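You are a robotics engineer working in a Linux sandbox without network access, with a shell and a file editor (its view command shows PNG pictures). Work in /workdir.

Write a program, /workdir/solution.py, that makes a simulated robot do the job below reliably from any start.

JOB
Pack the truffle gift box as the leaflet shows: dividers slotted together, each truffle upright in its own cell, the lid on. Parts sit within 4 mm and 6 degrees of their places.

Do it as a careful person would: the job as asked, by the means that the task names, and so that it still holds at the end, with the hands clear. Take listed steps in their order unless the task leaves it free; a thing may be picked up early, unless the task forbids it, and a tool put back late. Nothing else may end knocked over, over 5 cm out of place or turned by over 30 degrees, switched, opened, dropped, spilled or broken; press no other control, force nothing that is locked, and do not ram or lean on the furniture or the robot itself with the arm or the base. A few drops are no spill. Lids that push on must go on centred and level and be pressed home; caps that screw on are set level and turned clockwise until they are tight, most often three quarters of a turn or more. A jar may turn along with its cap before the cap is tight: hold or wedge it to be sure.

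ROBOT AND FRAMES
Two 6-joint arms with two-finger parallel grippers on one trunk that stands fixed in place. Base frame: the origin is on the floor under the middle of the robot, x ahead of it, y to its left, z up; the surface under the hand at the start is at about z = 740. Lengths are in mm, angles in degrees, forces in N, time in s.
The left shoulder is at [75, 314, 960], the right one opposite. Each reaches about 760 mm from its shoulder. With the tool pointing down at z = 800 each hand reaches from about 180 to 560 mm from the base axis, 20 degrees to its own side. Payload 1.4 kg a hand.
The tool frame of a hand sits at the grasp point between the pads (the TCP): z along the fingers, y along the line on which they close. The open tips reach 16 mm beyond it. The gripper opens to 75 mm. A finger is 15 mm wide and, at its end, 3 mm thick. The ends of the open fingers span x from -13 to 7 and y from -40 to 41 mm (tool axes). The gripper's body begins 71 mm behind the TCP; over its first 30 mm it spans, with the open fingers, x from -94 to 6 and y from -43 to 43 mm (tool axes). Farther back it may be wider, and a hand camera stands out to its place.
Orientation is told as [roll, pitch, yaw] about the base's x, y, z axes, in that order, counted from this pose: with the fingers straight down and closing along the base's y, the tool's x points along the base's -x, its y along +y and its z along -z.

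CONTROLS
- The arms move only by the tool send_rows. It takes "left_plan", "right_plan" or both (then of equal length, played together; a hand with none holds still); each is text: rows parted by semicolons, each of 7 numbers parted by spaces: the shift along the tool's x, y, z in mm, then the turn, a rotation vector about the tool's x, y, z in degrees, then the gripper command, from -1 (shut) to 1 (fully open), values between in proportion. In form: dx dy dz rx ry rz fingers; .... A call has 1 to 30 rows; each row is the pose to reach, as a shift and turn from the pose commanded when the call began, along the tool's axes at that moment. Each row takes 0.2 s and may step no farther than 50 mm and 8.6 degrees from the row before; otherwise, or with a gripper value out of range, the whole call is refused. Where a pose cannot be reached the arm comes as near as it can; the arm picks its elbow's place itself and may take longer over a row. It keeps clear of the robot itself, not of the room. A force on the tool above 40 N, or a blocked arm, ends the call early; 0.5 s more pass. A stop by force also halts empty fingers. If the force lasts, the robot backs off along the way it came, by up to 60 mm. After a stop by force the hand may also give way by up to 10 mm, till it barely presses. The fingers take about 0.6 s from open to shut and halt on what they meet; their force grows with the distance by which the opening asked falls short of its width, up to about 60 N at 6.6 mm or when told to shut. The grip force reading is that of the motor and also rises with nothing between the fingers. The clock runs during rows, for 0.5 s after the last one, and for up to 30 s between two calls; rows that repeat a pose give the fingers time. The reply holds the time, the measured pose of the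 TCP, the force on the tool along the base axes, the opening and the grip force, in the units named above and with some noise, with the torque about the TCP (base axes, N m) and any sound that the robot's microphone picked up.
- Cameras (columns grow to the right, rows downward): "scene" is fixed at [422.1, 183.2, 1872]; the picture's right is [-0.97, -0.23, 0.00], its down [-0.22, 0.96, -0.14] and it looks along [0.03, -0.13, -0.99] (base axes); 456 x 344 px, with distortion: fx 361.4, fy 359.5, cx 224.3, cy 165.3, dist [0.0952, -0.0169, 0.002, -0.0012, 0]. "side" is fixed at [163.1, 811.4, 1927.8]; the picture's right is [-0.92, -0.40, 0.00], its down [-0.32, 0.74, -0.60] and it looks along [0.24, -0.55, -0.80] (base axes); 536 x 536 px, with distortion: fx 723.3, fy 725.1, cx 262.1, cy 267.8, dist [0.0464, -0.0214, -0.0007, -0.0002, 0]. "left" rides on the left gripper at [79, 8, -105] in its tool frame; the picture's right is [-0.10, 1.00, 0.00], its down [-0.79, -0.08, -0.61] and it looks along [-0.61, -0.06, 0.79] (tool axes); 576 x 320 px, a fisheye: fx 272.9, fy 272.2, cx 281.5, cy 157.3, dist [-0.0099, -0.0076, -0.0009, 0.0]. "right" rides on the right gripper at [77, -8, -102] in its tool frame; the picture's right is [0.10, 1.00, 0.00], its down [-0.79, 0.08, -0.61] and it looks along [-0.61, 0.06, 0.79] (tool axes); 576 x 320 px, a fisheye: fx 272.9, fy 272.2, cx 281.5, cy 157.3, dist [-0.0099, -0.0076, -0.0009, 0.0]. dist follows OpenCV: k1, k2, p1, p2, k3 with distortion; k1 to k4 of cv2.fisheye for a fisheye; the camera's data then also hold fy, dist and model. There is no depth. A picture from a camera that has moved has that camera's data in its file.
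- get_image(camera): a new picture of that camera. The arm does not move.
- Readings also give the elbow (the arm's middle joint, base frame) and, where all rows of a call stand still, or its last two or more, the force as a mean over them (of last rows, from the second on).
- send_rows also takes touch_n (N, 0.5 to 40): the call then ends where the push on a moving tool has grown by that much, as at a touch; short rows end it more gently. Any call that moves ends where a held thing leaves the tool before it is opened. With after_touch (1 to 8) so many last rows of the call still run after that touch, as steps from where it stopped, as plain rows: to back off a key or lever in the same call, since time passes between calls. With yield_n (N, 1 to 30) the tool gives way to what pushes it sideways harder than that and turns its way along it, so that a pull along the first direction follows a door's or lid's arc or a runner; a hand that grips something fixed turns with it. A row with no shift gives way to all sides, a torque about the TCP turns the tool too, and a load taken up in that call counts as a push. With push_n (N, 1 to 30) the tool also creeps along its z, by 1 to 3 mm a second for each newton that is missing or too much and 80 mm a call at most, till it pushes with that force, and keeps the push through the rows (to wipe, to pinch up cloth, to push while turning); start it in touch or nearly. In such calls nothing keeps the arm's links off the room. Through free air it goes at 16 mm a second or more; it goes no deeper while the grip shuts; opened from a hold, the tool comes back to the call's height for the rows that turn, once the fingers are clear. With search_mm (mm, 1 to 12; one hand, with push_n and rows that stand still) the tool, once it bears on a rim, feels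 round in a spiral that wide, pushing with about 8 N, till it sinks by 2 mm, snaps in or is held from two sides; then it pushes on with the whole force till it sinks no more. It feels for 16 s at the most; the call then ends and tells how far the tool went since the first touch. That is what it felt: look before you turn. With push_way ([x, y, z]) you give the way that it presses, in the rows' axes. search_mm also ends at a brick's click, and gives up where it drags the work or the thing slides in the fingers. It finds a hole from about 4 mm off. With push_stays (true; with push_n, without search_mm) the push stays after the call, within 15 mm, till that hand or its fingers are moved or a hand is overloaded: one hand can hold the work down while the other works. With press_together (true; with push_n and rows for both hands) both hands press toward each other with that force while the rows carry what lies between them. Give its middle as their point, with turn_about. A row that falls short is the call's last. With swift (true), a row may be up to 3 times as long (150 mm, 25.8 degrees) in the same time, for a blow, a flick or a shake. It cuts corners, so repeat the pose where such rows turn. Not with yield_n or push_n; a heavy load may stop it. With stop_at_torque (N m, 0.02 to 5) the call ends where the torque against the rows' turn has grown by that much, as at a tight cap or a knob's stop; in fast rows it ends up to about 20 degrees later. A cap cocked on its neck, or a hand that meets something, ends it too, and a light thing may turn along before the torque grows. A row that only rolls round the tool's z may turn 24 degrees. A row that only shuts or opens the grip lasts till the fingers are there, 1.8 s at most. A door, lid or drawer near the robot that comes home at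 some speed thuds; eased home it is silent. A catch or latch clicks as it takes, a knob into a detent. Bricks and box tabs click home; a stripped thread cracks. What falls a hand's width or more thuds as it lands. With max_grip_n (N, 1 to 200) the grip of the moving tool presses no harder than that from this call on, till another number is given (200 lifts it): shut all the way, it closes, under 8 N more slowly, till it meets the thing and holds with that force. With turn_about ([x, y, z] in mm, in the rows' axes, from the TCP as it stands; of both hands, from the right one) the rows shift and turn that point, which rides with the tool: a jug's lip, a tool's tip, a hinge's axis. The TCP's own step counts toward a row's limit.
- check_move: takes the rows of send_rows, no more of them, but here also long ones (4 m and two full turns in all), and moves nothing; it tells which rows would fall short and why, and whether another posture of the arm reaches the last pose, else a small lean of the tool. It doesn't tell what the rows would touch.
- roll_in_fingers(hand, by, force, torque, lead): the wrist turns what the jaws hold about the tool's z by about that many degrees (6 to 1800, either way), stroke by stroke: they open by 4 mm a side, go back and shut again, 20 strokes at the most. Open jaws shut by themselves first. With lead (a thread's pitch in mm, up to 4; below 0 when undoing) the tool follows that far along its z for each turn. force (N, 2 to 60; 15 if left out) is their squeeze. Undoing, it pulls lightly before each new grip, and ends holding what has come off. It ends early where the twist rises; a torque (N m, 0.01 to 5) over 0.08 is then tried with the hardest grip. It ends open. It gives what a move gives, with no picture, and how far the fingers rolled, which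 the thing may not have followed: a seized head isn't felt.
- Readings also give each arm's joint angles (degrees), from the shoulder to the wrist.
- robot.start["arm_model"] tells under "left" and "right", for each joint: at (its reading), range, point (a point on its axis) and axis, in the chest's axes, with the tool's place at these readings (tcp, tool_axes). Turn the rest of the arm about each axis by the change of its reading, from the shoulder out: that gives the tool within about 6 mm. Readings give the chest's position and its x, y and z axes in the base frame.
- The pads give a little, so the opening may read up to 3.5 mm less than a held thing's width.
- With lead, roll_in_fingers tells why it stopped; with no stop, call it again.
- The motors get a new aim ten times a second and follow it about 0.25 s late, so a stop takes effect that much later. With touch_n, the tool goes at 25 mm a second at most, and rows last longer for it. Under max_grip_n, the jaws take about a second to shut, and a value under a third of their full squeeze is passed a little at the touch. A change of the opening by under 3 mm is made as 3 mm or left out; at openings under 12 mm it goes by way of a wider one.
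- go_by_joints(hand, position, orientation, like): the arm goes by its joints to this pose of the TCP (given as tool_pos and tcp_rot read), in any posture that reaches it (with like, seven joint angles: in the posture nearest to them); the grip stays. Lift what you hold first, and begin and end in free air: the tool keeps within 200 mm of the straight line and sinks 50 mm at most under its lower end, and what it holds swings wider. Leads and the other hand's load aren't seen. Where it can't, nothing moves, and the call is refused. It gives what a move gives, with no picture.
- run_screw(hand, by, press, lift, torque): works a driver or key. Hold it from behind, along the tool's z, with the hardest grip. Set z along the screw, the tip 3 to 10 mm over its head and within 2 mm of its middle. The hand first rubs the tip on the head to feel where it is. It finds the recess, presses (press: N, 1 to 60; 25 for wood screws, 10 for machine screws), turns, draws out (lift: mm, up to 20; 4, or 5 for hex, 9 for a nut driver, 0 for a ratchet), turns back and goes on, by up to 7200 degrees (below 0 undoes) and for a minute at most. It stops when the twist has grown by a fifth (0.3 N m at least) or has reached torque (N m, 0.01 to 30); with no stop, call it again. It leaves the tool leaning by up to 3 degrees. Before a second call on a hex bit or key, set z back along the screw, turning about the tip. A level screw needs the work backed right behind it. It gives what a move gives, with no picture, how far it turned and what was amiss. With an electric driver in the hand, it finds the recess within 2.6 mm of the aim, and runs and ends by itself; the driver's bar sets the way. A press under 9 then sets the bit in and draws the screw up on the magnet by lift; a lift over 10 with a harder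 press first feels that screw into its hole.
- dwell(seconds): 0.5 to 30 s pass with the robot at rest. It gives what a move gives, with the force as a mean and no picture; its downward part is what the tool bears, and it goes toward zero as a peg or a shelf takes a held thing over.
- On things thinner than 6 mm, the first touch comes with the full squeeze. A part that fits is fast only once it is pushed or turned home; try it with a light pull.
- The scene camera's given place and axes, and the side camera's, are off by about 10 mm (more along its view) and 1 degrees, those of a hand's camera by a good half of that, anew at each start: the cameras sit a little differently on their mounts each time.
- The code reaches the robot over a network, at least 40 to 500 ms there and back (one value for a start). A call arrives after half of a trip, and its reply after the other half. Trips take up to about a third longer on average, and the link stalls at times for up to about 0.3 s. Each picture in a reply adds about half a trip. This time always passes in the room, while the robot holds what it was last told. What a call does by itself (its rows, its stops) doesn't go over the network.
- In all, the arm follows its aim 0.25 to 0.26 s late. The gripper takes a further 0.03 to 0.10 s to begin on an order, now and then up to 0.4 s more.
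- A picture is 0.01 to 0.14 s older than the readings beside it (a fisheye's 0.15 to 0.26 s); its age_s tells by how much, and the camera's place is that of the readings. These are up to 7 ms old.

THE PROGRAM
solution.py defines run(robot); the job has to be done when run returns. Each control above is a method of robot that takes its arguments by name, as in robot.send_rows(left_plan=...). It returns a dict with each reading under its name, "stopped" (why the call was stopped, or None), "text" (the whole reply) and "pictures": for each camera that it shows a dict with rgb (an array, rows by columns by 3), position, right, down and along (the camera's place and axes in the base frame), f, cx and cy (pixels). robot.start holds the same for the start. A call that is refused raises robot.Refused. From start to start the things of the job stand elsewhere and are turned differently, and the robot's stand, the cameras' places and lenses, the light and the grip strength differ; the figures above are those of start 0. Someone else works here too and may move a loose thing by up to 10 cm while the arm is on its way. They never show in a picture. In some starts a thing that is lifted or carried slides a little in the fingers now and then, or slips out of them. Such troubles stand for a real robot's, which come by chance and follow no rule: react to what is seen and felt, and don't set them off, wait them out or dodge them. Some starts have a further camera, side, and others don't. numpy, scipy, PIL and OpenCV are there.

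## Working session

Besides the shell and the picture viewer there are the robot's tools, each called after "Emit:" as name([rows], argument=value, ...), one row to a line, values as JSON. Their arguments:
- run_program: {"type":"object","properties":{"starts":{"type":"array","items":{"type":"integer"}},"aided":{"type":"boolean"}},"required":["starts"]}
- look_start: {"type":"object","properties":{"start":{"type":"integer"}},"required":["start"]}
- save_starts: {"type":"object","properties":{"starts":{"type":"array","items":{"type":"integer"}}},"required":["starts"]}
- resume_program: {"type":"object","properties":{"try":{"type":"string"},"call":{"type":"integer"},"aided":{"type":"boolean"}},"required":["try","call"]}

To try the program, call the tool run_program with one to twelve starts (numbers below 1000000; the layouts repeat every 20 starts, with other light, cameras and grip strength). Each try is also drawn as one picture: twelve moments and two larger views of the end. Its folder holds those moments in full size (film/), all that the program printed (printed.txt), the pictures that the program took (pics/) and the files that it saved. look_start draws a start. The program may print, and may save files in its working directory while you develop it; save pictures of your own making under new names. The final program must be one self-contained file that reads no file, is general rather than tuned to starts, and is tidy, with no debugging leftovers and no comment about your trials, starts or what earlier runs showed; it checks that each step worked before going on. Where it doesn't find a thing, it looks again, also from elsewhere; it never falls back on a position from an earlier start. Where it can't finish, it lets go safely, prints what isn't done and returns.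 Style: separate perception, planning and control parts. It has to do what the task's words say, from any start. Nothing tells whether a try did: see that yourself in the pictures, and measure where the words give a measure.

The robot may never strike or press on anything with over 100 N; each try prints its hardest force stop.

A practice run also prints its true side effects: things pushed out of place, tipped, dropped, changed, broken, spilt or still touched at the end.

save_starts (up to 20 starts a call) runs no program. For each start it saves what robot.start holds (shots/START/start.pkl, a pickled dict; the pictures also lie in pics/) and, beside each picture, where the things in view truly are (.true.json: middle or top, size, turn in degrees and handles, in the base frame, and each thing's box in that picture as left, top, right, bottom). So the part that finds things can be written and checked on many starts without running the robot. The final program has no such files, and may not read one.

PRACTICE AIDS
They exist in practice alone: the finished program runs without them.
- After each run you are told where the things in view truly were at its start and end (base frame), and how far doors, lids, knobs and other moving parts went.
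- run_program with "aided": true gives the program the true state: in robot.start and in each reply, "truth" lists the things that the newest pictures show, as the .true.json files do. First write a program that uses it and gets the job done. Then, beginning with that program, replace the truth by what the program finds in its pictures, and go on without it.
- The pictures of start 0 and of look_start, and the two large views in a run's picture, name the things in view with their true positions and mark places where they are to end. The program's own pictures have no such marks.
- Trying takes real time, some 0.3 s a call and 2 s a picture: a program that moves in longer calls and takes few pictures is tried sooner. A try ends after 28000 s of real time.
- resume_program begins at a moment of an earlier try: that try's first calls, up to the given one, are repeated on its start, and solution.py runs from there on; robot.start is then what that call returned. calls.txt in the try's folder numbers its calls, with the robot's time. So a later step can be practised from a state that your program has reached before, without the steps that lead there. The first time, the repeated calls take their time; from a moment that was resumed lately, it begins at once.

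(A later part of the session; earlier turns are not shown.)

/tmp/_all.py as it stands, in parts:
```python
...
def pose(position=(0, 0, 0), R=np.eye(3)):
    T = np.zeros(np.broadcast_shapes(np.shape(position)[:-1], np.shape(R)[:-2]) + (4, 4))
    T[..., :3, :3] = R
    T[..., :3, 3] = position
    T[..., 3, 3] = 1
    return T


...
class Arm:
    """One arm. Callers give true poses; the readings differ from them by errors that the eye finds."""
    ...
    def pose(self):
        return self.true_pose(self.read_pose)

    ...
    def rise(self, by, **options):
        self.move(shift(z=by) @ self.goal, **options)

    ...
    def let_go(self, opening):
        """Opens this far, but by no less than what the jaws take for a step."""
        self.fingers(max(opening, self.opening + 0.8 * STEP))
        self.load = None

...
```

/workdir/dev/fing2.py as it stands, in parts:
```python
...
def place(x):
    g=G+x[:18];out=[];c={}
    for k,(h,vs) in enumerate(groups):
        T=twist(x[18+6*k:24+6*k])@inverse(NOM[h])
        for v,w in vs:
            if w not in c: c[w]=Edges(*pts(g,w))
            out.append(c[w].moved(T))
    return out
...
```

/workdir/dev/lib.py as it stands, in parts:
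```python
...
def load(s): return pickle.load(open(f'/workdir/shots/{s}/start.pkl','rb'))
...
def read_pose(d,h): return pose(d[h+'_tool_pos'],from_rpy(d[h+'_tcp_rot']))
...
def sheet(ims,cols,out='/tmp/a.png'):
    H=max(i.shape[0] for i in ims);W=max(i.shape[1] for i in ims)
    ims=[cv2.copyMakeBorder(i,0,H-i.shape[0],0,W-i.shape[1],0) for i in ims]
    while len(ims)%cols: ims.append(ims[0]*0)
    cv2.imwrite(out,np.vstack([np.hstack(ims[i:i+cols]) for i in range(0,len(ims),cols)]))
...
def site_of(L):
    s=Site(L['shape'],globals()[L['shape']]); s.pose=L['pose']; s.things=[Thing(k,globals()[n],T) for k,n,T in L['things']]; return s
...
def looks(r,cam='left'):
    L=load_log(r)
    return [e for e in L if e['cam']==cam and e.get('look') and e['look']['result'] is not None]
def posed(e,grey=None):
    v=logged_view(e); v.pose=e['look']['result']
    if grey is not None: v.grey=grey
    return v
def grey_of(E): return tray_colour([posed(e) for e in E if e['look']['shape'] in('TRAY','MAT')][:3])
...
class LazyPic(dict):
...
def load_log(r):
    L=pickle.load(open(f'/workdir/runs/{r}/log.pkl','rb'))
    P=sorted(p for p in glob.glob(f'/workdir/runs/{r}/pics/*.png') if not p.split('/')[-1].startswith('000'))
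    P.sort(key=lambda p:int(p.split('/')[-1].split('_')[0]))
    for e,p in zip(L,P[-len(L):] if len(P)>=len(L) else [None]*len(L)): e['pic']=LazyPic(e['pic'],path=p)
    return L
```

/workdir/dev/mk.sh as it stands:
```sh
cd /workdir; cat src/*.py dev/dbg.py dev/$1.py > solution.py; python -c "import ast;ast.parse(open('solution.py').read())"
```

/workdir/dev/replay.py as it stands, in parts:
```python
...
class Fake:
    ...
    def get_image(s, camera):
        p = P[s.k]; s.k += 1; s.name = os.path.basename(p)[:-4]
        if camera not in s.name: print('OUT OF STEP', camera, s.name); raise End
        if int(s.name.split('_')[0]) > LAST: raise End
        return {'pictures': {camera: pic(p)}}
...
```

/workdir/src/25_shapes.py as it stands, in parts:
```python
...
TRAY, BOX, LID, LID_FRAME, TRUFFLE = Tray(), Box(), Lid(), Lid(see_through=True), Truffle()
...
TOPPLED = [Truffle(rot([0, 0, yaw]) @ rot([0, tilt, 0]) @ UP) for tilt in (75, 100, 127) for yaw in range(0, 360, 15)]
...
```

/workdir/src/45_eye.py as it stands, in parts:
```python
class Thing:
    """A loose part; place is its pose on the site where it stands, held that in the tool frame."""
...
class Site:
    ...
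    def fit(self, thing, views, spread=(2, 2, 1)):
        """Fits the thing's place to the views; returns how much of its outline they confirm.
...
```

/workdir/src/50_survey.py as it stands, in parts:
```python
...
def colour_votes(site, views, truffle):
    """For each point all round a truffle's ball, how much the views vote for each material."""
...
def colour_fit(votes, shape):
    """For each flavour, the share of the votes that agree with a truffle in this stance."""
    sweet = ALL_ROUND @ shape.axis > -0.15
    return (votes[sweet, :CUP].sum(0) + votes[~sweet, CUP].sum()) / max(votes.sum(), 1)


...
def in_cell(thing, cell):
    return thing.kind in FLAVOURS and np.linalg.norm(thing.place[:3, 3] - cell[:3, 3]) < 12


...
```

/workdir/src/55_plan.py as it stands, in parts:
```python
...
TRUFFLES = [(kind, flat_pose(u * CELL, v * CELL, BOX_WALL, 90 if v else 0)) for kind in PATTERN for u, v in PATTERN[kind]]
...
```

View /tmp/a.png

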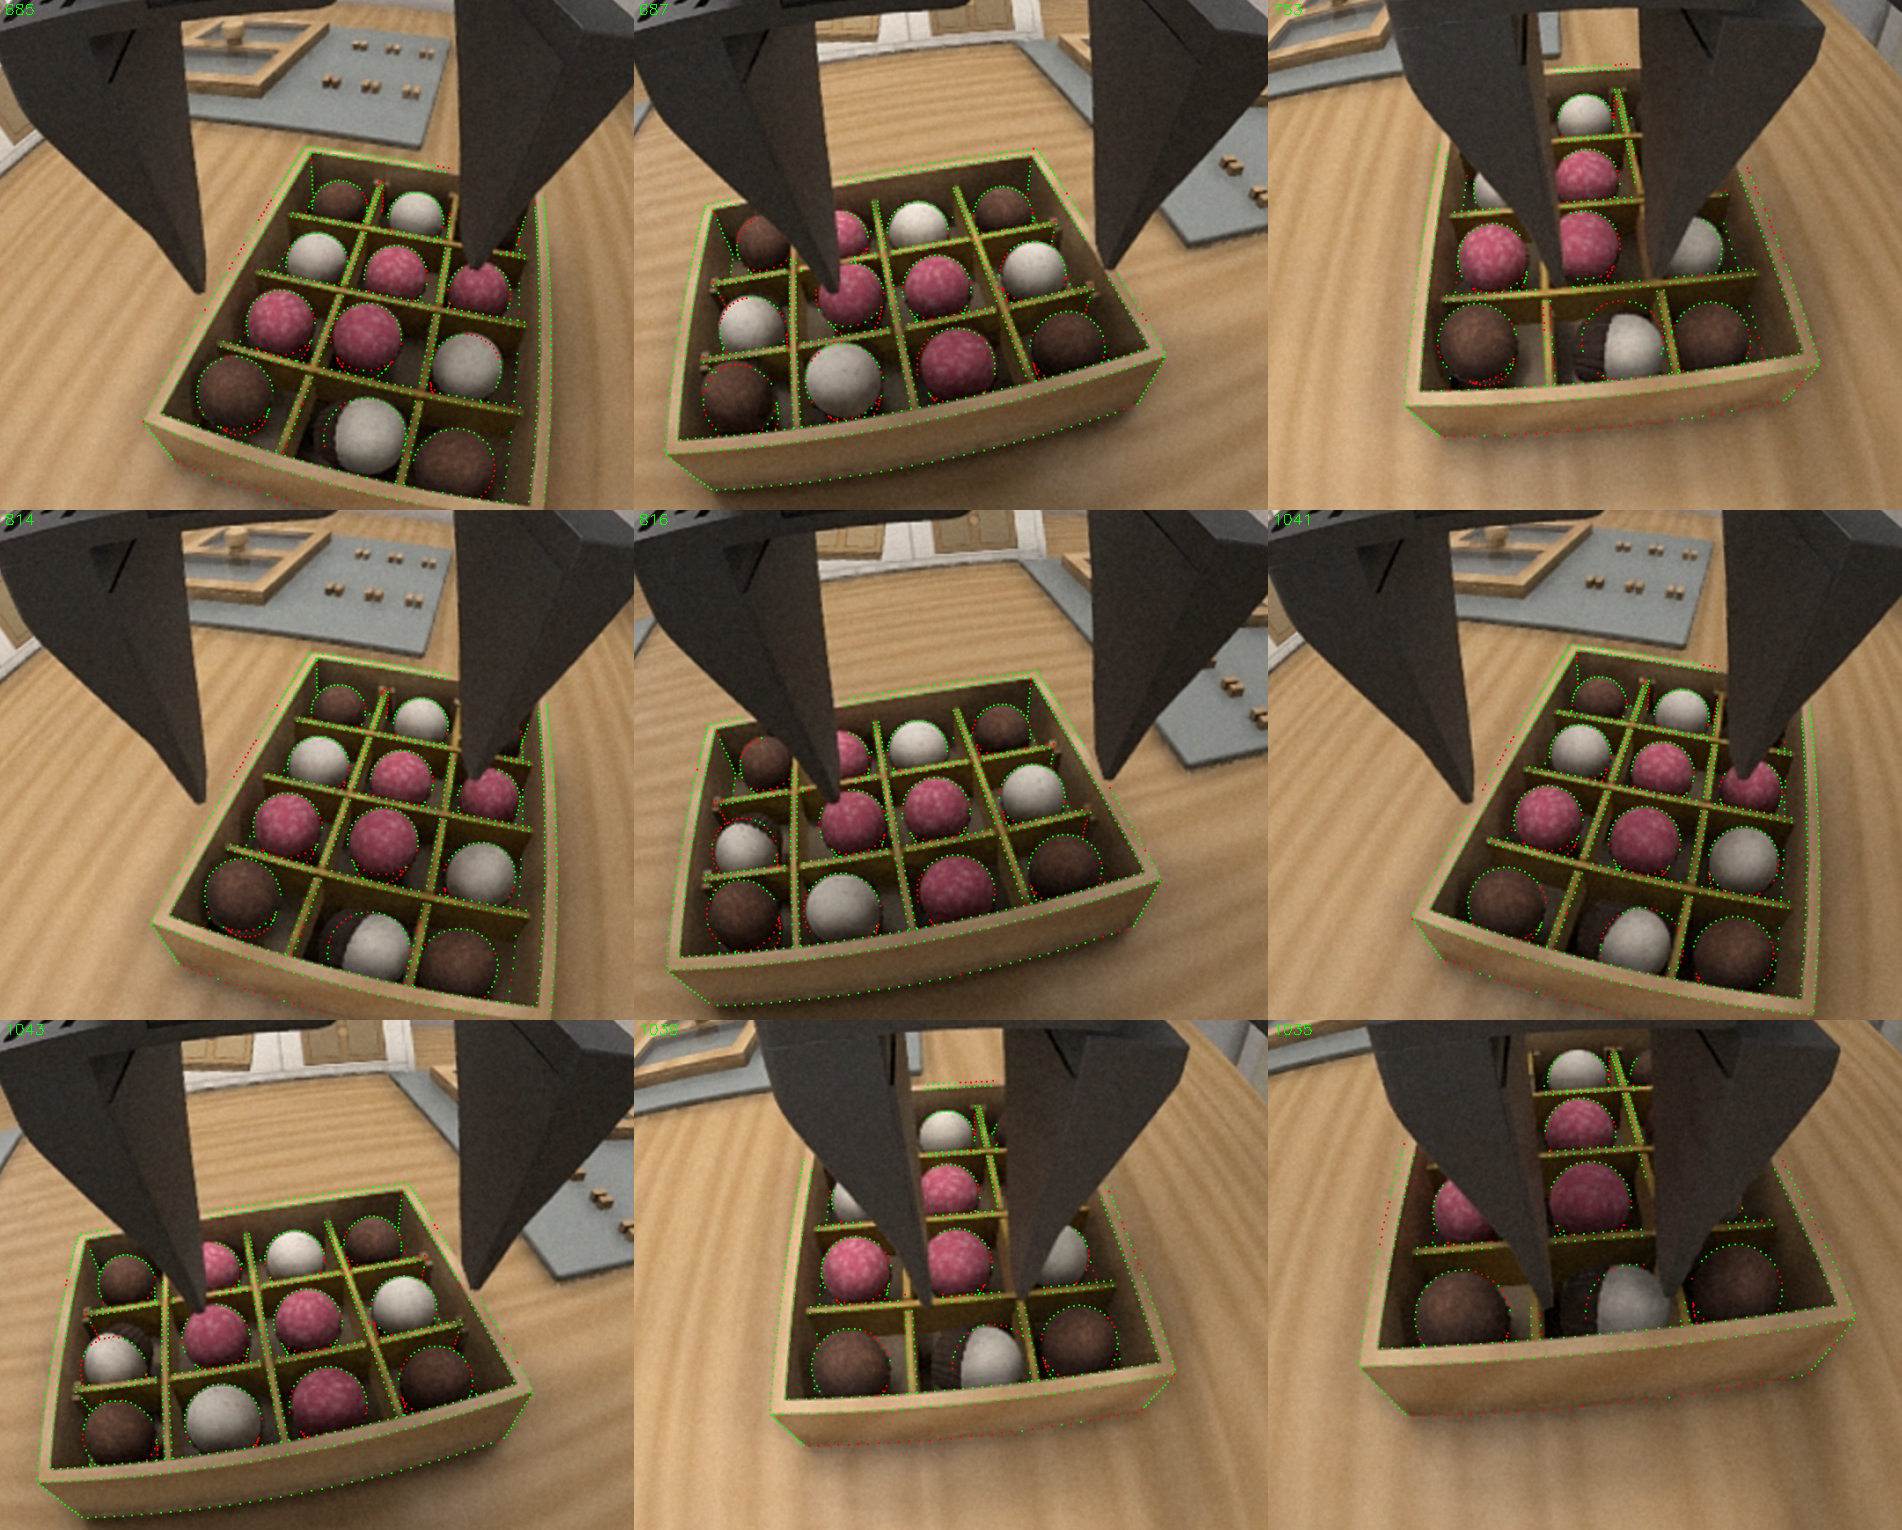

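```bash
cd /workdir && sed -n 60,100p dev/lib.py; ls dev/t*.py | tr '\n' ' '; grep -l "as_toppled" dev/*.py; for f in $(grep -l "as_toppled\|check_cell" dev/t*.py | tail -2); do echo "== $f"; cat $f; done; ls runs/*/log.pkl | wc -l
```

```text
def site_of(L):
    s=Site(L['shape'],globals()[L['shape']]); s.pose=L['pose']; s.things=[Thing(k,globals()[n],T) for k,n,T in L['things']]; return s
class StubArm:
    def __init__(s,e): s.hand=e['cam']; s.pose=e['state'][s.hand]['pose']; s.opening=e['read'][s.hand+'_gripper_width']; s.load=None
    def correct(s,c): s.pose=displaced(s.pose,c)
def stub_eye(e):
    eye=Eye.__new__(Eye); eye.arm=StubArm(e); eye.mount=e['state'][e['cam']]['mount']; eye.picture=lambda:View(e['pic'])
    for sh,T in held_of(e.get('look',{'held':[]})): eye.arm.load=Thing('x',sh,None); eye.arm.load.held=T
    return eye
def held_of(L): return [(globals()[n],T) for n,T in L['held']]
MAT=TRAY
def looks(r,cam='left'):
    L=load_log(r)
    return [e for e in L if e['cam']==cam and e.get('look') and e['look']['result'] is not None]
def posed(e,grey=None):
    v=logged_view(e); v.pose=e['look']['result']
    if grey is not None: v.grey=grey
    return v
def grey_of(E): return tray_colour([posed(e) for e in E if e['look']['shape'] in('TRAY','MAT')][:3])
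def tell(site): return [(t.kind[:3],*(site.pose@t.place)[:3,3].round().astype(int).tolist())+(() if t.shape is TRUFFLE else ('az%d'%np.degrees(np.arctan2(*(site.pose[:3,:3]@t.shape.axis)[1::-1])),'t%d'%np.degrees(np.arccos(t.shape.axis[2])))) for t in site.truffles]
PAL=np.array([(40,70,140),(255,255,255),(180,80,255),(200,0,0),(120,200,120),(60,160,60),(0,220,220)],np.uint8)
def patch_ims(site,view,t,S=100):
    c,eye=apply(t.place,Truffle.CENTRE),view.pose[:3,3]; tw=unit(eye-c); ac=unit(np.cross((0,0,1),tw)); up=np.cross(tw,ac)
    g=np.linspace(-24,24,S); P=c+g[None,:,None]*ac-g[:,None,None]*up
    col,sh=view.sample(P); m=materials(view,P); lab=PAL[m.argmax(-1)]*m.any(-1)[...,None]
    im=np.clip(col[...,::-1]*1.5,0,255).astype(np.uint8).copy(); lab=lab.astype(np.uint8)
    e=t.shape.outline(apply(inverse(t.place),eye)).moved(t.place).points; e=eye+(e-eye)*(np.linalg.norm(eye-c)/((eye-e)@tw))[:,None]
    for p in e:
        x,y=int(round(((p-c)@ac+24)/48*(S-1))),int(round((24-(p-c)@up)/48*(S-1)))
        if 0<=x<S and 0<=y<S: im[y,x]=(0,255,0)
    return [im,lab]

for _k, _s in enumerate(TOPPLED): globals()['TOPPLED_%d' % _k] = _s
class _P: pass

class LazyPic(dict):
    def __missing__(s,k):
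        if k!='rgb': raise KeyError(k)
        return cv2.imread(s['path'])[...,::-1].copy()
def load_log(r):
    L=pickle.load(open(f'/workdir/runs/{r}/log.pkl','rb'))
dev/t1.py dev/t10.py dev/t11.py dev/t12.py dev/t13.py dev/t14.py dev/t15.py dev/t16.py dev/t17.py dev/t18.py dev/t19.py dev/t2.py dev/t20.py dev/t21.py dev/t22.py dev/t23.py dev/t24.py dev/t25.py dev/t26.py dev/t27.py dev/t28.py dev/t29.py dev/t3.py dev/t30.py dev/t31.py dev/t32.py dev/t33.py dev/t34.py dev/t35.py dev/t36.py dev/t37.py dev/t38.py dev/t39.py dev/t4.py dev/t40.py dev/t41.py dev/t42.py dev/t43.py dev/t44.py dev/t45.py dev/t46.py dev/t47.py dev/t48.py dev/t49.py dev/t5.py dev/t50.py dev/t51.py dev/t6.py dev/t7.py dev/t8.py dev/t9.py dev/track.py dev/truth.py dev/st11.py
== dev/t35.py
"""false alarms: tray surveys and inspections of earlier runs"""
import sys,time; sys.path.insert(0,'/workdir/dev')
import lib
from lib import *
N=[]; lib.note=lambda tag,*a,**k: N.append((tag,)+a) if tag in('flavour','stance') else None
for r in sorted(glob.glob('/workdir/runs/02[58]*')):
    r=r.split('/')[-1]; E=looks(r); g=grey_of(E)
    T=[e for e in E if e['look']['shape']=='TRAY'][:3]; tray=site_of(T[-1]['look']); tray.things=[]
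    far=Site('x',BOX); far.pose=pose((0,0,0)); N.clear()
    survey_tray(tray,[posed(e,g) for e in T],far,far)
    print(r[-3:],'tray',''.join(sorted(t.kind[1] + ('!' if t.shape is not TRUFFLE else '') for t in tray.truffles)),'margin %.2f'%max(b-a for t,a,b,*_ in N if t=='stance'),end=' ')
    P=[(a,b) for a,b in zip(E,E[1:]) if b['n']==a['n']+2 and a['look']['shape']==b['look']['shape']=='BOX' and min(x['read']['left_gripper_width'] for x in (a,b))>70 and len(a['look']['things'])>=5 and not a['look']['covers'] and not b['look']['covers'] and all(x['state']['left']['pose'][2,3]<848 for x in(a,b))]
    for a,b in P[:1]+P[-1:][:len(P)-1]:
        box=site_of(b['look']); had=len(box.truffles); V=[posed(a,g),posed(b,g)]; N.clear()
        survey_box(box,V,[tray]); sh=sorted(round(x[2],2) for x in N if x[0]=='flavour')
        print('| box',had,len(box.truffles),[x for x in tell(box) if x[3]!=745 or len(x)>4],[s for s in sh if 0.4<s<0.72],end=' ')
        box.things=[t for t in box.things if t not in box.truffles]
        for c in CELLS: check_cell(box,V,c)
        print('fresh',len(box.truffles),''.join(t.kind[1] for t in box.truffles if t.shape is not TRUFFLE),end=' ')
    print()
163
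```

```bash
cd /workdir && grep -l " out " runs/*/notes.txt | while read f; do echo $f $(grep " out " $f | awk '{print $1}' | tr '\n' ' '); done; grep -c "inspect" runs/*/notes.txt | grep -v ":0" | wc -l; grep -H " inspect .*None" runs/*/notes.txt | cut -c1-190 | grep -v 104_start9046; sed -n 100,120p dev/lib.py
```

```text
runs/030_start110/notes.txt 491 537 627 672
runs/079_start6033/notes.txt 586
65
runs/035_start1015/notes.txt: 630 1416 inspect -0.2,+0.1 -1.6,-0.8 None -1.1,+1.6 +1.0,+0.6 +0.3,-0.5 -0.3,-0.7 -0.0,+0.2 +0.1,-1.2 +0.6,-0.6 -1.2,-0.2 -0.5,-1.2
runs/051_start4006/notes.txt: 177  560 inspect -0.8,+1.1 -0.6,-3.1 +2.0,+4.4 +3.9,+0.5 -0.7,+5.4 +1.5,-1.2 None +3.5,+3.9 None -0.2,-1.3 +0.2,-4.1 +6.2,+5.3
runs/077_start6033/notes.txt:1114 1464 inspect -0.5,+0.7 -0.3,-1.0 -0.5,-0.0 None -1.4,-1.0 -0.3,-0.6 +0.8,-0.7 -1.3,+0.7 -1.3,-0.5 +0.7,+0.2 -1.1,+0.6 -0.7,+1.1
    L=pickle.load(open(f'/workdir/runs/{r}/log.pkl','rb'))
    P=sorted(p for p in glob.glob(f'/workdir/runs/{r}/pics/*.png') if not p.split('/')[-1].startswith('000'))
    P.sort(key=lambda p:int(p.split('/')[-1].split('_')[0]))
    for e,p in zip(L,P[-len(L):] if len(P)>=len(L) else [None]*len(L)): e['pic']=LazyPic(e['pic'],path=p)
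    return L
```

```bash
cd /workdir && cat > dev/t52.py <<'EOF'
"""data set of look-into pairs -> /tmp/cells.pkl (run, index pairs)"""
exec(open('/workdir/dev/lib.py').read())
out = []
for f in sorted(glob.glob('/workdir/runs/*/notes.txt')):
    r = f.split('/')[-2]; N = [int(l.split()[0]) for l in open(f) if ' inspect ' in l]
    if not N: continue
    try: E = looks(r)
    except Exception as e: print(r, e); continue
    trays = [e for e in E if e['look']['shape'] in ('TRAY', 'MAT')][:3]
    if not trays or trays[0]['pic']['path'] is None: print(r, 'no tray'); continue
    g = grey_of(E); by = {e['n']: e for e in E}
    for n in N:
        b = by.get(n); a = next((by[k] for k in range(n - 2, n - 6, -1) if k in by), None)
        if a and b: out.append((r, n, a, b, g))
pickle.dump([(r, n, {**a, 'pic': dict(a['pic'])}, {**b, 'pic': dict(b['pic'])}, g) for r, n, a, b, g in out], open('/tmp/cells.pkl', 'wb'))
from collections import Counter
print(len(out), Counter(r for r, *_ in out).most_common(8))
EOF
python dev/t52.py
```

```text
027_start104 no tray
028_start106 [Errno 2] No such file or directory: '/workdir/runs/028_start106/log.pkl'
028_start110 [Errno 2] No such file or directory: '/workdir/runs/028_start110/log.pkl'
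028_start112 [Errno 2] No such file or directory: '/workdir/runs/028_start112/log.pkl'
030_start110 [Errno 2] No such file or directory: '/workdir/runs/030_start110/log.pkl'
031_start108 [Errno 2] No such file or directory: '/workdir/runs/031_start108/log.pkl'
031_start113 [Errno 2] No such file or directory: '/workdir/runs/031_start113/log.pkl'
031_start114 [Errno 2] No such file or directory: '/workdir/runs/031_start114/log.pkl'
031_start116 [Errno 2] No such file or directory: '/workdir/runs/031_start116/log.pkl'
031_start117 [Errno 2] No such file or directory: '/workdir/runs/031_start117/log.pkl'
031_start118 [Errno 2] No such file or directory: '/workdir/runs/031_start118/log.pkl'
031_start119 [Errno 2] No such file or directory: '/workdir/runs/031_start119/log.pkl'
035_start1001 [Errno 2] No such file or directory: '/workdir/runs/035_start1001/log.pkl'
035_start1002 [Errno 2] No such file or directory: '/workdir/runs/035_start1002/log.pkl'
035_start1003 [Errno 2] No such file or directory: '/workdir/runs/035_start1003/log.pkl'
035_start1008 [Errno 2] No such file or directory: '/workdir/runs/035_start1008/log.pkl'
035_start1015 [Errno 2] No such file or directory: '/workdir/runs/035_start1015/log.pkl'
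036_start1005 [Errno 2] No such file or directory: '/workdir/runs/036_start1005/log.pkl'
036_start1006 [Errno 2] No such file or directory: '/workdir/runs/036_start1006/log.pkl'
036_start1007 [Errno 2] No such file or directory: '/workdir/runs/036_start1007/log.pkl'
036_start1010 [Errno 2] No such file or directory: '/workdir/runs/036_start1010/log.pkl'
036_start1011 [Errno 2] No such file or directory: '/workdir/runs/036_start1011/log.pkl'
036_start1012 [Errno 2] No such file or directory: '/workdir/runs/036_start1012/log.pkl'
036_start1013 [Errno 2] No such file or directory: '/workdir/runs/036_start1013/log.pkl'
036_start1014 [Errno 2] No such file or directory: '/workdir/runs/036_start1014/log.pkl'
036_start1016 [Errno 2] No such file or directory: '/workdir/runs/036_start1016/log.pkl'
036_start1017 [Errno 2] No such file or directory: '/workdir/runs/036_start1017/log.pkl'
039_start3000 no tray
039_start3004 no tray
039_start3013 no tray
039_start3102 no tray
039_start3109 no tray
039_start3110 no tray
043_start1004 no tray
043_start1009 no tray
043_start3001 no tray
043_start3002 no tray
043_start3003 no tray
043_start3005 no tray
043_start3006 no tray
043_start3109 no tray
051_start4006 no tray
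052_start4006 no tray
67 [('104_start9046', 21), ('071_start6033', 13), ('053_start4011', 4), ('053_start4015', 4), ('053_start4012', 2), ('053_start4013', 2), ('053_start4014', 2), ('062_start6020', 2)]
```

```bash
cd /workdir && cat > dev/t53.py <<'EOF'
"""stance in cells: variants"""
exec(open('/workdir/dev/lib.py').read())
from multiprocessing import Pool
cv2.setNumThreads(1)
D = pickle.load(open('/tmp/cells.pkl', 'rb'))
PLAY = 5.3
def clipped(place, cell): return pose(np.clip(place[:3, 3] - cell[:3, 3], -PLAY, PLAY) + cell[:3, 3], place[:3, :3])
def gain_of(site, views, truffle, support, cell, variant):
    weight = 0.1
    if variant >= 1: truffle.place = clipped(truffle.place, cell)
    votes = colour_votes(site, views, truffle)
    upright = colour_fit(votes, TRUFFLE).max() + weight * support
    start = truffle.place if variant < 2 else (truffle.place + pose(cell[:3, 3], truffle.place[:3, :3])) / 2
    if variant >= 2: votes = colour_votes(site, views, Thing('x', TRUFFLE, start)) if False else votes
    best = (-1, None)
    for shape in sorted(TOPPLED, key=lambda shape: -colour_fit(votes, shape).max())[:6]:
        guess = Thing("truffle", shape, start)
        shown = site.fit(guess, views)
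        if variant >= 1: guess.place = clipped(guess.place, cell)
        agreement = colour_fit(colour_votes(site, views, guess), shape)
        best = max(best, (agreement.max() + weight * shown - upright, shape), key=lambda b: b[0])
    return best[0]
def one(d):
    r, n, a, b, g = d
    for e in (a, b): e['pic'] = LazyPic(e['pic'])
    V = [posed(a, g), posed(b, g)]; box = site_of(b['look']); out = []
    for k, (kind, cell) in enumerate(TRUFFLES):
        known = next((t for t in box.things if in_cell(t, cell)), None)
        if not known or known.shape is not TRUFFLE: continue
        box.things.remove(known); support = box.fit(known, V, (3, 3, 1)); place = known.place; G = []
        for variant in (0, 1, 2):
            known.place = place; G.append(gain_of(box, V, known, support, cell, variant))
        known.place = place; box.things.append(known)
        out.append((r, n, k, kind, (place - cell)[:2, 3], support, G))
    return out
if __name__ == '__main__':
    sel = [d for i, d in enumerate(D) if d[0] != '104_start9046' or i % 2 == 0]
    R = sum(Pool(2).map(one, sel), []); pickle.dump(R, open('/tmp/st.pkl', 'wb'))
    print(len(R))
    for r, n, k, kind, off, s, G in R:
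        if max(G) > 0.02 or np.abs(off).max() > 5.5 or (r == '104_start9046' and k == 4): print(r, n, k, kind, off.round(1), round(s, 2), np.array(G))
EOF
time python dev/t53.py
```

```text
684
053_start4000 515 2 carob [-1.3 -0.9] 0.74 [0.04 0.04 0.03]
053_start4011 504 2 carob [-0.8  1.3] 0.7 [0.01 0.01 0.03]
053_start4011 570 2 carob [-0.8  1.1] 0.7 [-0.01 -0.01  0.04]
053_start4015 524 2 carob [0.6 0.3] 0.59 [0.02 0.02 0.02]
053_start4017 546 0 carob [-0.1 -0. ] 0.78 [0.02 0.02 0.02]
053_start4018 490 1 carob [ 1.  -1.3] 0.77 [0.02 0.02 0.02]
062_start6035 524 4 coconut [ 1.1 -0.4] 0.73 [0.02 0.02 0.03]
062_start6035 541 0 carob [ 1.1 -2.3] 0.79 [0.03 0.03 0.03]
062_start6035 541 4 coconut [ 1.1 -0.5] 0.68 [0.04 0.04 0.04]
071_start6033 1305 1 carob [-2.1  0.8] 0.54 [0.03 0.03 0.02]
071_start6033 1405 2 carob [-1.7 -0.3] 0.7 [0.03 0.03 0.02]
077_start6033 1114 3 carob [2.6 6.8] 0.45 [0.02 0.01 0.02]
104_start9041 591 1 carob [-0.5 -0.9] 0.69 [0.05 0.05 0.04]
104_start9042 615 2 carob [0.5 1.1] 0.62 [0.02 0.02 0.02]
104_start9043 586 2 carob [ 0.3 -1.7] 0.66 [ 0.02  0.02 -0.05]
104_start9046 591 4 coconut [ 0.5 -1.2] 0.86 [-0.09 -0.09 -0.09]
104_start9046 591 7 coconut [1.2 0.8] 0.85 [0.03 0.03 0.03]
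104_start9046 687 2 carob [-4.8 -6.3] 0.71 [-0.02 -0.03 -0.17]
104_start9046 687 4 coconut [-1.2  5.2] 0.67 [-0.08 -0.07 -0.  ]
104_start9046 687 6 coconut [ 3.4 -5.8] 0.69 [-0.08 -0.09 -0.08]
104_start9046 834 2 carob [-4.4 -6.1] 0.69 [-0.02 -0.04 -0.17]
104_start9046 834 4 coconut [2.4 0.8] 0.68 [0.13 0.13 0.13]
104_start9046 935 2 carob [-2.6 -5.7] 0.75 [-0.03 -0.02 -0.03]
104_start9046 935 4 coconut [2.4 5.8] 0.69 [0.08 0.1  0.1 ]
104_start9046 991 4 coconut [2.  0.4] 0.68 [0.1 0.1 0.1]
104_start9046 1043 4 coconut [5.2 8.2] 0.66 [-0.07  0.02  0.07]
104_start9046 1105 4 coconut [5.  8.2] 0.7 [-0.08  0.04  0.05]
104_start9046 1146 4 coconut [2.9 4.7] 0.8 [0.02 0.02 0.05]
104_start9046 1146 7 coconut [-0.2  0.9] 0.83 [0.02 0.02 0.02]
104_start9046 1186 4 coconut [5.2 8.1] 0.65 [-0.03 -0.04  0.03]
104_start9046 1231 4 coconut [3.7 4.7] 0.77 [0.   0.   0.09]
104_start9046 1231 7 coconut [-0.1  0.8] 0.78 [0.02 0.02 0.02]
104_start9046 1265 4 coconut [ 1.9 -1. ] 0.65 [0.11 0.11 0.12]
real	2m29.975s
user	4m16.355s
sys	0m0.503s
```

```bash
cd /workdir && cat > dev/t54.py <<'EOF'
"""lid placements in the notes"""
import glob, re, numpy as np
np.set_printoptions(precision=1, suppress=True, linewidth=200)
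def vecs(l): return [np.array(x.split(), float) for x in re.findall(r'\[([-\d\. e]+)\]', l) if x.strip()]
def offs(l): return np.array([[float(v) for v in p.split(',')] if p != 'None' else [np.nan] * 2 for p in l.split()[3:]])
for f in sorted(glob.glob('runs/*/notes.txt')):
    if int(f[5:8]) < 53: continue
    L = open(f).read().split('\n'); before = None; lid = None; ev = []; last_move = None; nl = 0
    for l in L:
        w = l.split()
        if len(w) < 3: continue
        if w[2] == 'inspect': before = offs(l); ev = []; lid = None
        if w[2] == 'move' and w[3] == 'right': last_move = vecs(l)
        if w[2] == 'lid':
            v = vecs(l)[0]; nl += 1
            if lid is not None and lid[2] > 39.5 and last_move[1][2] > 2.2 and v[2] < lid[2] - 1.5:
                ev.append('n%d pre %s post %s F %s' % (nl, lid[[0, 1, 3, 4, 5]], v[[0, 1, 2, 5]], last_move[2])); nl = 0
            lid = v
        if w[2] == 'through':
            a = offs(l); j = np.abs(a - before).max() if before is not None and a.shape == before.shape else np.abs(a).max()
            print(f[5:19], 'JOLT' if j > 2.5 else '    ', '%.1f' % j, ' | '.join(ev)); ev = []
EOF
python dev/t54.py | cut -c1-330; sed -n 183,199p src/25_shapes.py
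```

```text
053_start4000/      1.0 n6 pre [  -0.3   -1.3   -0.2    0.  -179.6] post [ -2.3  -0.5  35.1 179.8] F [-1.8 -0.6 11.2] | n4 pre [   0.7   -1.5   -0.    -0.  -179.9] post [  -2.3    2.    34.5 -179.2] F [-0.7  1.2 10.7] | n6 pre [  0.8  -0.5  -0.1   0.  179.6] post [ -0.8  -1.2  30.1 179.3] F [-0.9 -0.6  5.8]
053_start4010/      0.9 n5 pre [-1.   0.5 -0.  -0.  -0.1] post [-0.   0.1 30.9 -0. ] F [1.2 2.6 5.1]
053_start4011/      1.2 n6 pre [   0.5   -1.8    0.    -0.4 -179.8] post [  -1.2   -0.3   35.  -179.6] F [-1.6  0.9 12.9] | n5 pre [   0.5   -1.9   -0.1    0.2 -179.7] post [ -1.5  -1.6  31.1 180. ] F [-0.1 -0.2  4.1]
053_start4012/      1.0 n6 pre [  0.1  -0.1  -0.2  -0.1 180. ] post [  -0.7   -0.4   31.2 -179.8] F [0.7 0.6 7. ]
053_start4013/      0.8 n4 pre [   0.1   -0.1   -0.2    0.1 -180. ] post [  -0.5   -0.8   30.6 -179.9] F [-0.6 -2.   5.3]
053_start4014/      0.7 n4 pre [-0.9  0.7  0.2  0.  -0.1] post [-0.2  1.  30.8 -0. ] F [-0.5  0.1  5. ]
053_start4015/      1.1 n4 pre [  1.   -0.3   0.   -0.5 179.8] post [ -0.1  -0.5  31.1 179.8] F [-0.6 -0.1  6.3]
053_start4016/      0.9 n6 pre [ -0.4  -0.8  -0.   -0.1 180. ] post [  -0.6    0.    30.5 -179.8] F [-0.2  0.5  6.3]
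053_start4017/      0.7 n4 pre [   0.7   -1.    -0.4   -0.1 -179.8] post [ -0.3  -0.2  31.  180. ] F [1.6 2.1 1.4]
053_start4018/      1.0 n3 pre [-0.1  0.4 -0.1 -0.  -0.1] post [ 0.4  0.  30.9 -0.1] F [-0.7 -0.4  5.5]
062_start6020/      0.7 n6 pre [  -0.5    0.3   -0.3   -0.  -179.8] post [ -0.4   0.3  30.8 180. ] F [-2.9 -2.2  8.7]
062_start6033/      0.9 n5 pre [   0.6   -0.9    0.3    0.2 -179.9] post [  -1.2    0.1   31.2 -179.8] F [-1.2  1.2 10.4]
062_start6035/      0.9 n6 pre [   1.6   -0.6    0.2    0.1 -179.8] post [  -0.5    0.2   35.2 -179.6] F [1.2 1.5 9.9] | n3 pre [  0.9  -2.1   0.3   0.  179.8] post [ -0.2  -1.4  30.4 179.7] F [-0.7  0.   3.7]
071_start6033/      2.1 n4 pre [ -0.   -0.1   0.1  -0.2 180. ] post [  -0.7    0.4   31.4 -179.8] F [-1.7 -1.8  3.5]
077_start6033/      2.4 n6 pre [  0.1  -2.    0.1   0.4 179.9] post [ -0.9  -1.1  31.2 179.9] F [-3.2 -2.9  5.7]
079_start6033/      0.8 n3 pre [   0.5   -1.5    0.1   -0.1 -180. ] post [  -0.6    0.3   31.2 -179.9] F [-0.1  1.   5.2]
083_start82167      1.2 n3 pre [  0.7  -0.7   0.1   0.1 179.7] post [ -0.8   0.8  31.5 180. ] F [-2.9 -3.8  5.5]
097_start9006/      0.8 n3 pre [0.1 0.4 0.1 0.  0.1] post [ 0.6 -0.7 30.8  0.1] F [-0.3  0.4  9.9]
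104_start9041/      1.4 n5 pre [-0.2  0.5 -0.5 -0.1  0.2] post [ 0.2  0.3 30.8  0.2] F [-0.5  0.8  4.4]
104_start9042/      1.0 n6 pre [ -0.2  -0.5   0.1  -0.1 180. ] post [   0.2   -0.9   30.8 -179.9] F [1.4 2.4 7. ]
104_start9043/      0.8 n4 pre [-0.5  0.9 -0.7  0.2 -0.4] post [ 0.8  0.7 30.9 -0.8] F [ 0.2 -0.6  3.4]
104_start9046/ JOLT 7.6 n6 pre [ 0.5  1.8  0.3 -0.  -0.8] post [ 1.3  1.5 30.8 -0.8] F [-0.4 -0.4  5.9]
104_start9046/ JOLT 2.9 n4 pre [-1.2  1.3  0.  -0.1 -0. ] post [ 0.6  1.1 30.8 -0.9] F [-0.3  0.   3.5]
class Lid(Shape):
    def __init__(self, see_through=False):
        x, y, z = LID_SIZE
        frame, bar = 15.4, 10.0
        pane = (x - frame - bar) / 2
        edges = Edges.rectangle(x, y, z, 1) + Edges.rectangle(x, y, 0, 0, 5) + uprights(x, y, 0, z)
        for side in (1, -1):
            edges += Edges.rectangle(pane, y - frame, z).moved(shift(side * (bar + pane)))
        panes_out = walls(x, y, frame, z) + [block(bar, y, LID_SKIRT, z)]
        super().__init__(edges, (panes_out if see_through else [block(x, y, 0, z)]) + [block(9, 9, z, KNOB_TOP - 1)])

    def outline(self, eye):
        across = unit(np.cross(eye, UP)) * KNOB_RADIUS
        sides = [Edges.line([side * across + (0, 0, z) for z in (KNOB_FOOT, KNOB_TOP - 3)], 2) for side in (1, -1)]
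        return sum(sides, self.edges)
```

```bash
cd /workdir && python - <<'EOF'
exec(open('dev/lib.py').read())
L={e['n']:e for e in load_log('104_start9046')}
ims=[]
for n in (633,640,645,650,655,657,662):
    a=L[n]['pic']['rgb'][::-1,::-1,::-1][70:250,290:530].copy(); a=cv2.resize(a,None,fx=2.6,fy=2.6,interpolation=cv2.INTER_CUBIC); cv2.putText(a,str(n),(4,14),0,.5,(0,255,0)); ims.append(a)
d=lambda a,b: np.clip(128+2*(ims[a].astype(int)-ims[b]),0,255).astype(np.uint8)
sheet(ims+[d(5,4),d(6,5)],3)
EOF
```

```text
(no output)
```

View /tmp/a.png

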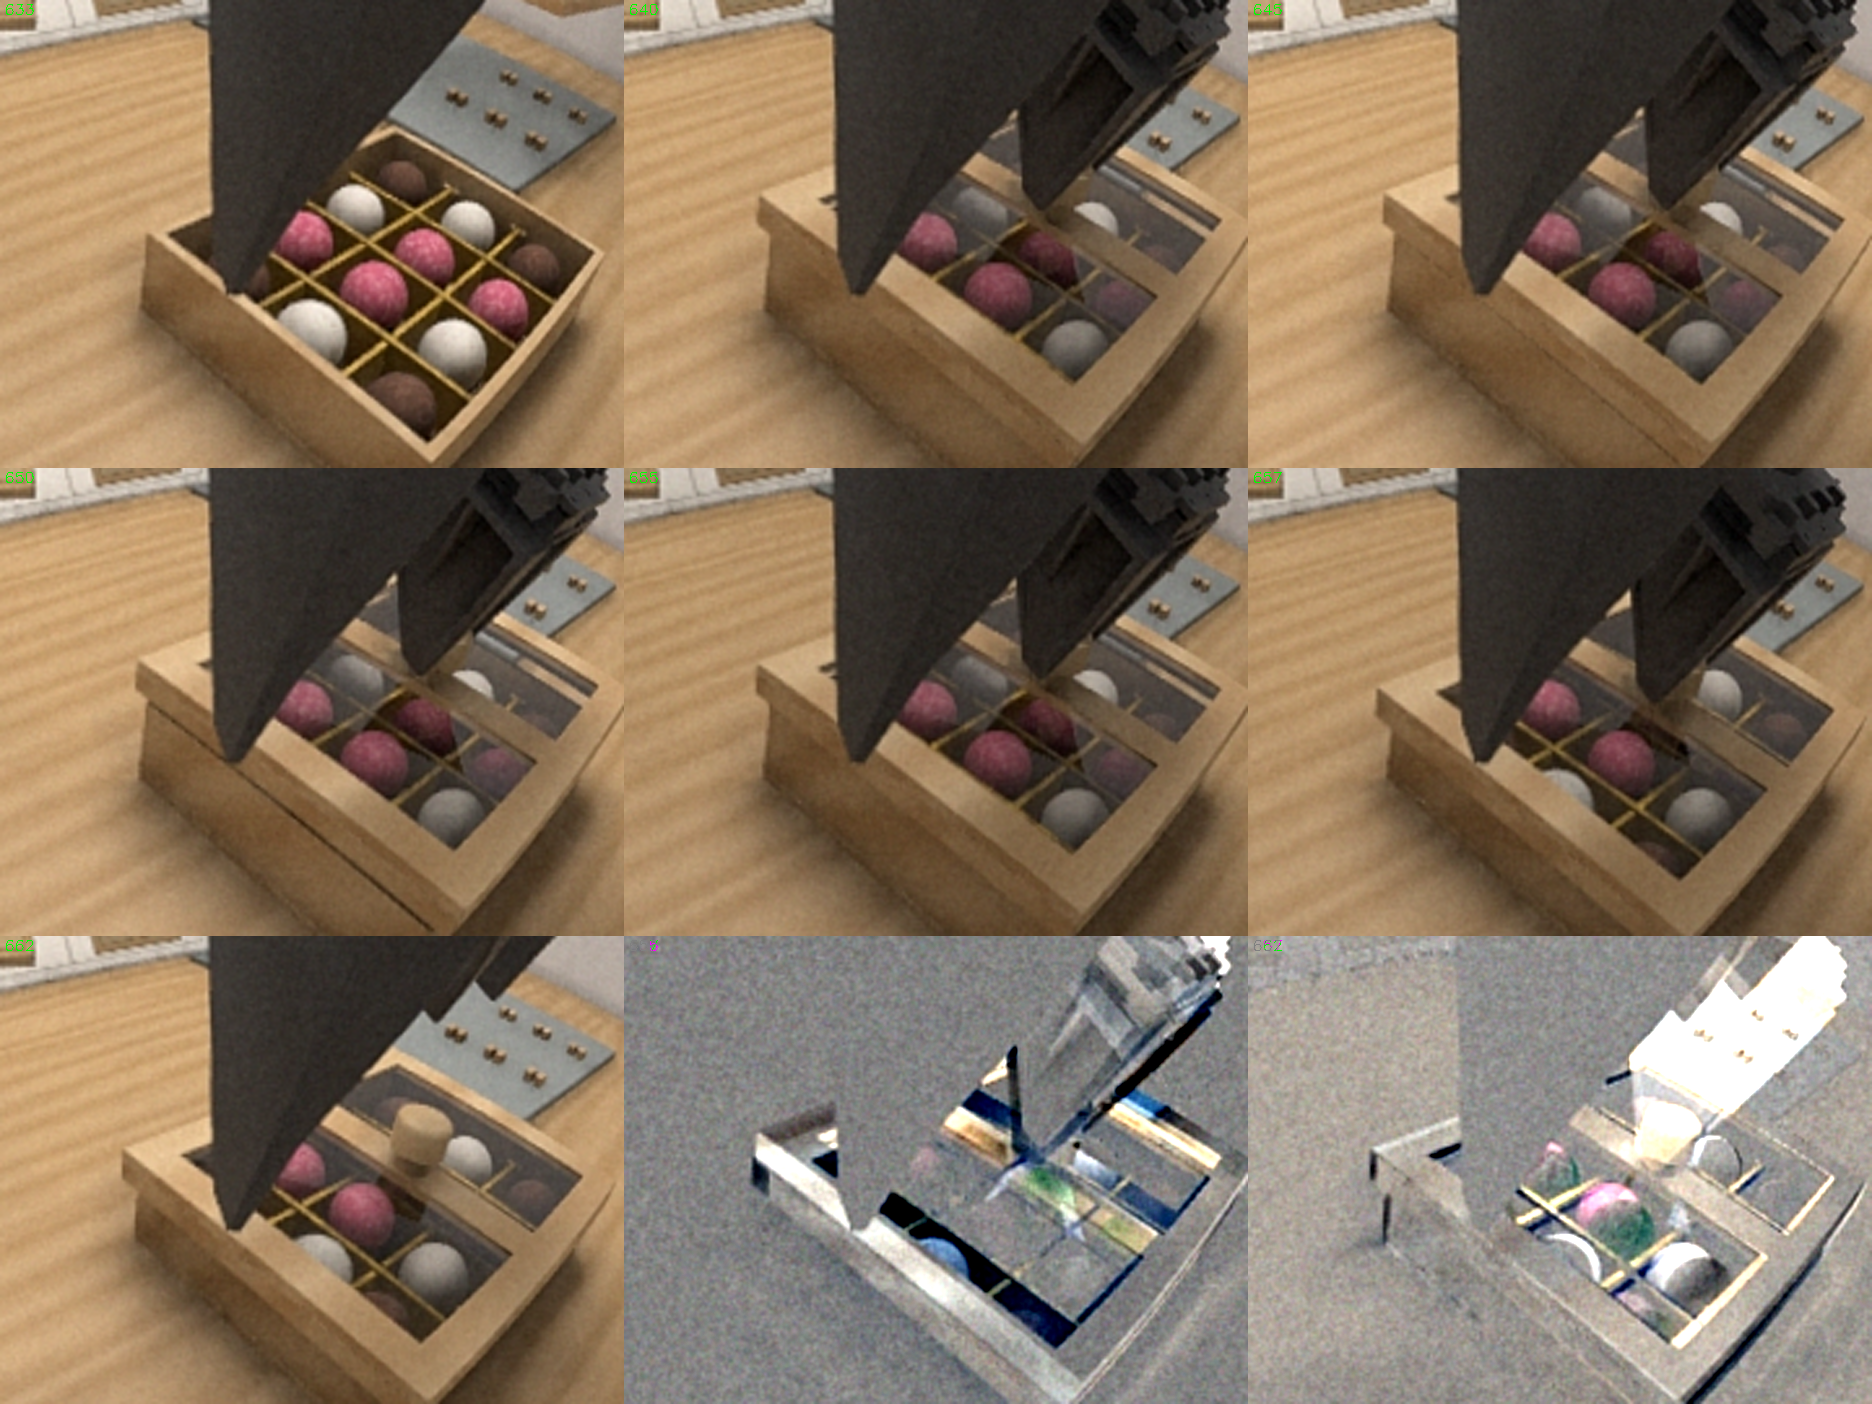

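```bash
cd /workdir && sed -n 650,664p runs/104_start9046/calls.txt && cat > dev/e35.py <<'EOF'


def main(robot):
    arm = Arm(robot, 'right'); arm.asked_opening = 0
    def show(tag):
        r = robot.get_image(camera='left'); T = r['truth']
        print(tag, arm.read_pose[:3, 3], arm.force, arm.reply.get('right_wrist_torque'), [(t['name'][:3], *[int(v) for v in t['centre']], t['tilt']) for t in T if 'divider' not in t['name']][:12], [w for w in arm.reply['text'].split('\n') if 'sound' in w.lower() or 'heard' in w.lower()])
    show('start')
    arm.rise(-10, step=3, touching=True); show('pressed')
    arm.rise(11, touching=True); show('eased')
    arm.let_go(48); show('opened')
    arm.rise(70, step=15); show('up')
EOF
sh dev/mk.sh e35; python - <<'EOF'
import pickle
s=pickle.load(open('/workdir/shots/9046/start.pkl','rb')); print(s['pictures'].keys())
EOF
sed -i 's/^    arm = Arm(robot, .right.); arm.asked_opening = 0/    robot.start["pictures"] = robot.get_image(camera="right")["pictures"]\n&/' dev/e35.py; sh dev/mk.sh e35
```

```text
650 992.6 s get_image
651 994.2 s send_rows
652 995.3 s send_rows
653 996.4 s send_rows
654 997.6 s send_rows
655 997.8 s get_image
656 1000.5 s send_rows
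657 1000.8 s get_image
658 1003.1 s send_rows
659 1004.5 s send_rows
660 1006.2 s send_rows
661 1008.3 s send_rows
662 1008.5 s get_image
663 1012.5 s send_rows
664 1015.2 s send_rows
dict_keys(['scene', 'right', 'left', 'side'])
```

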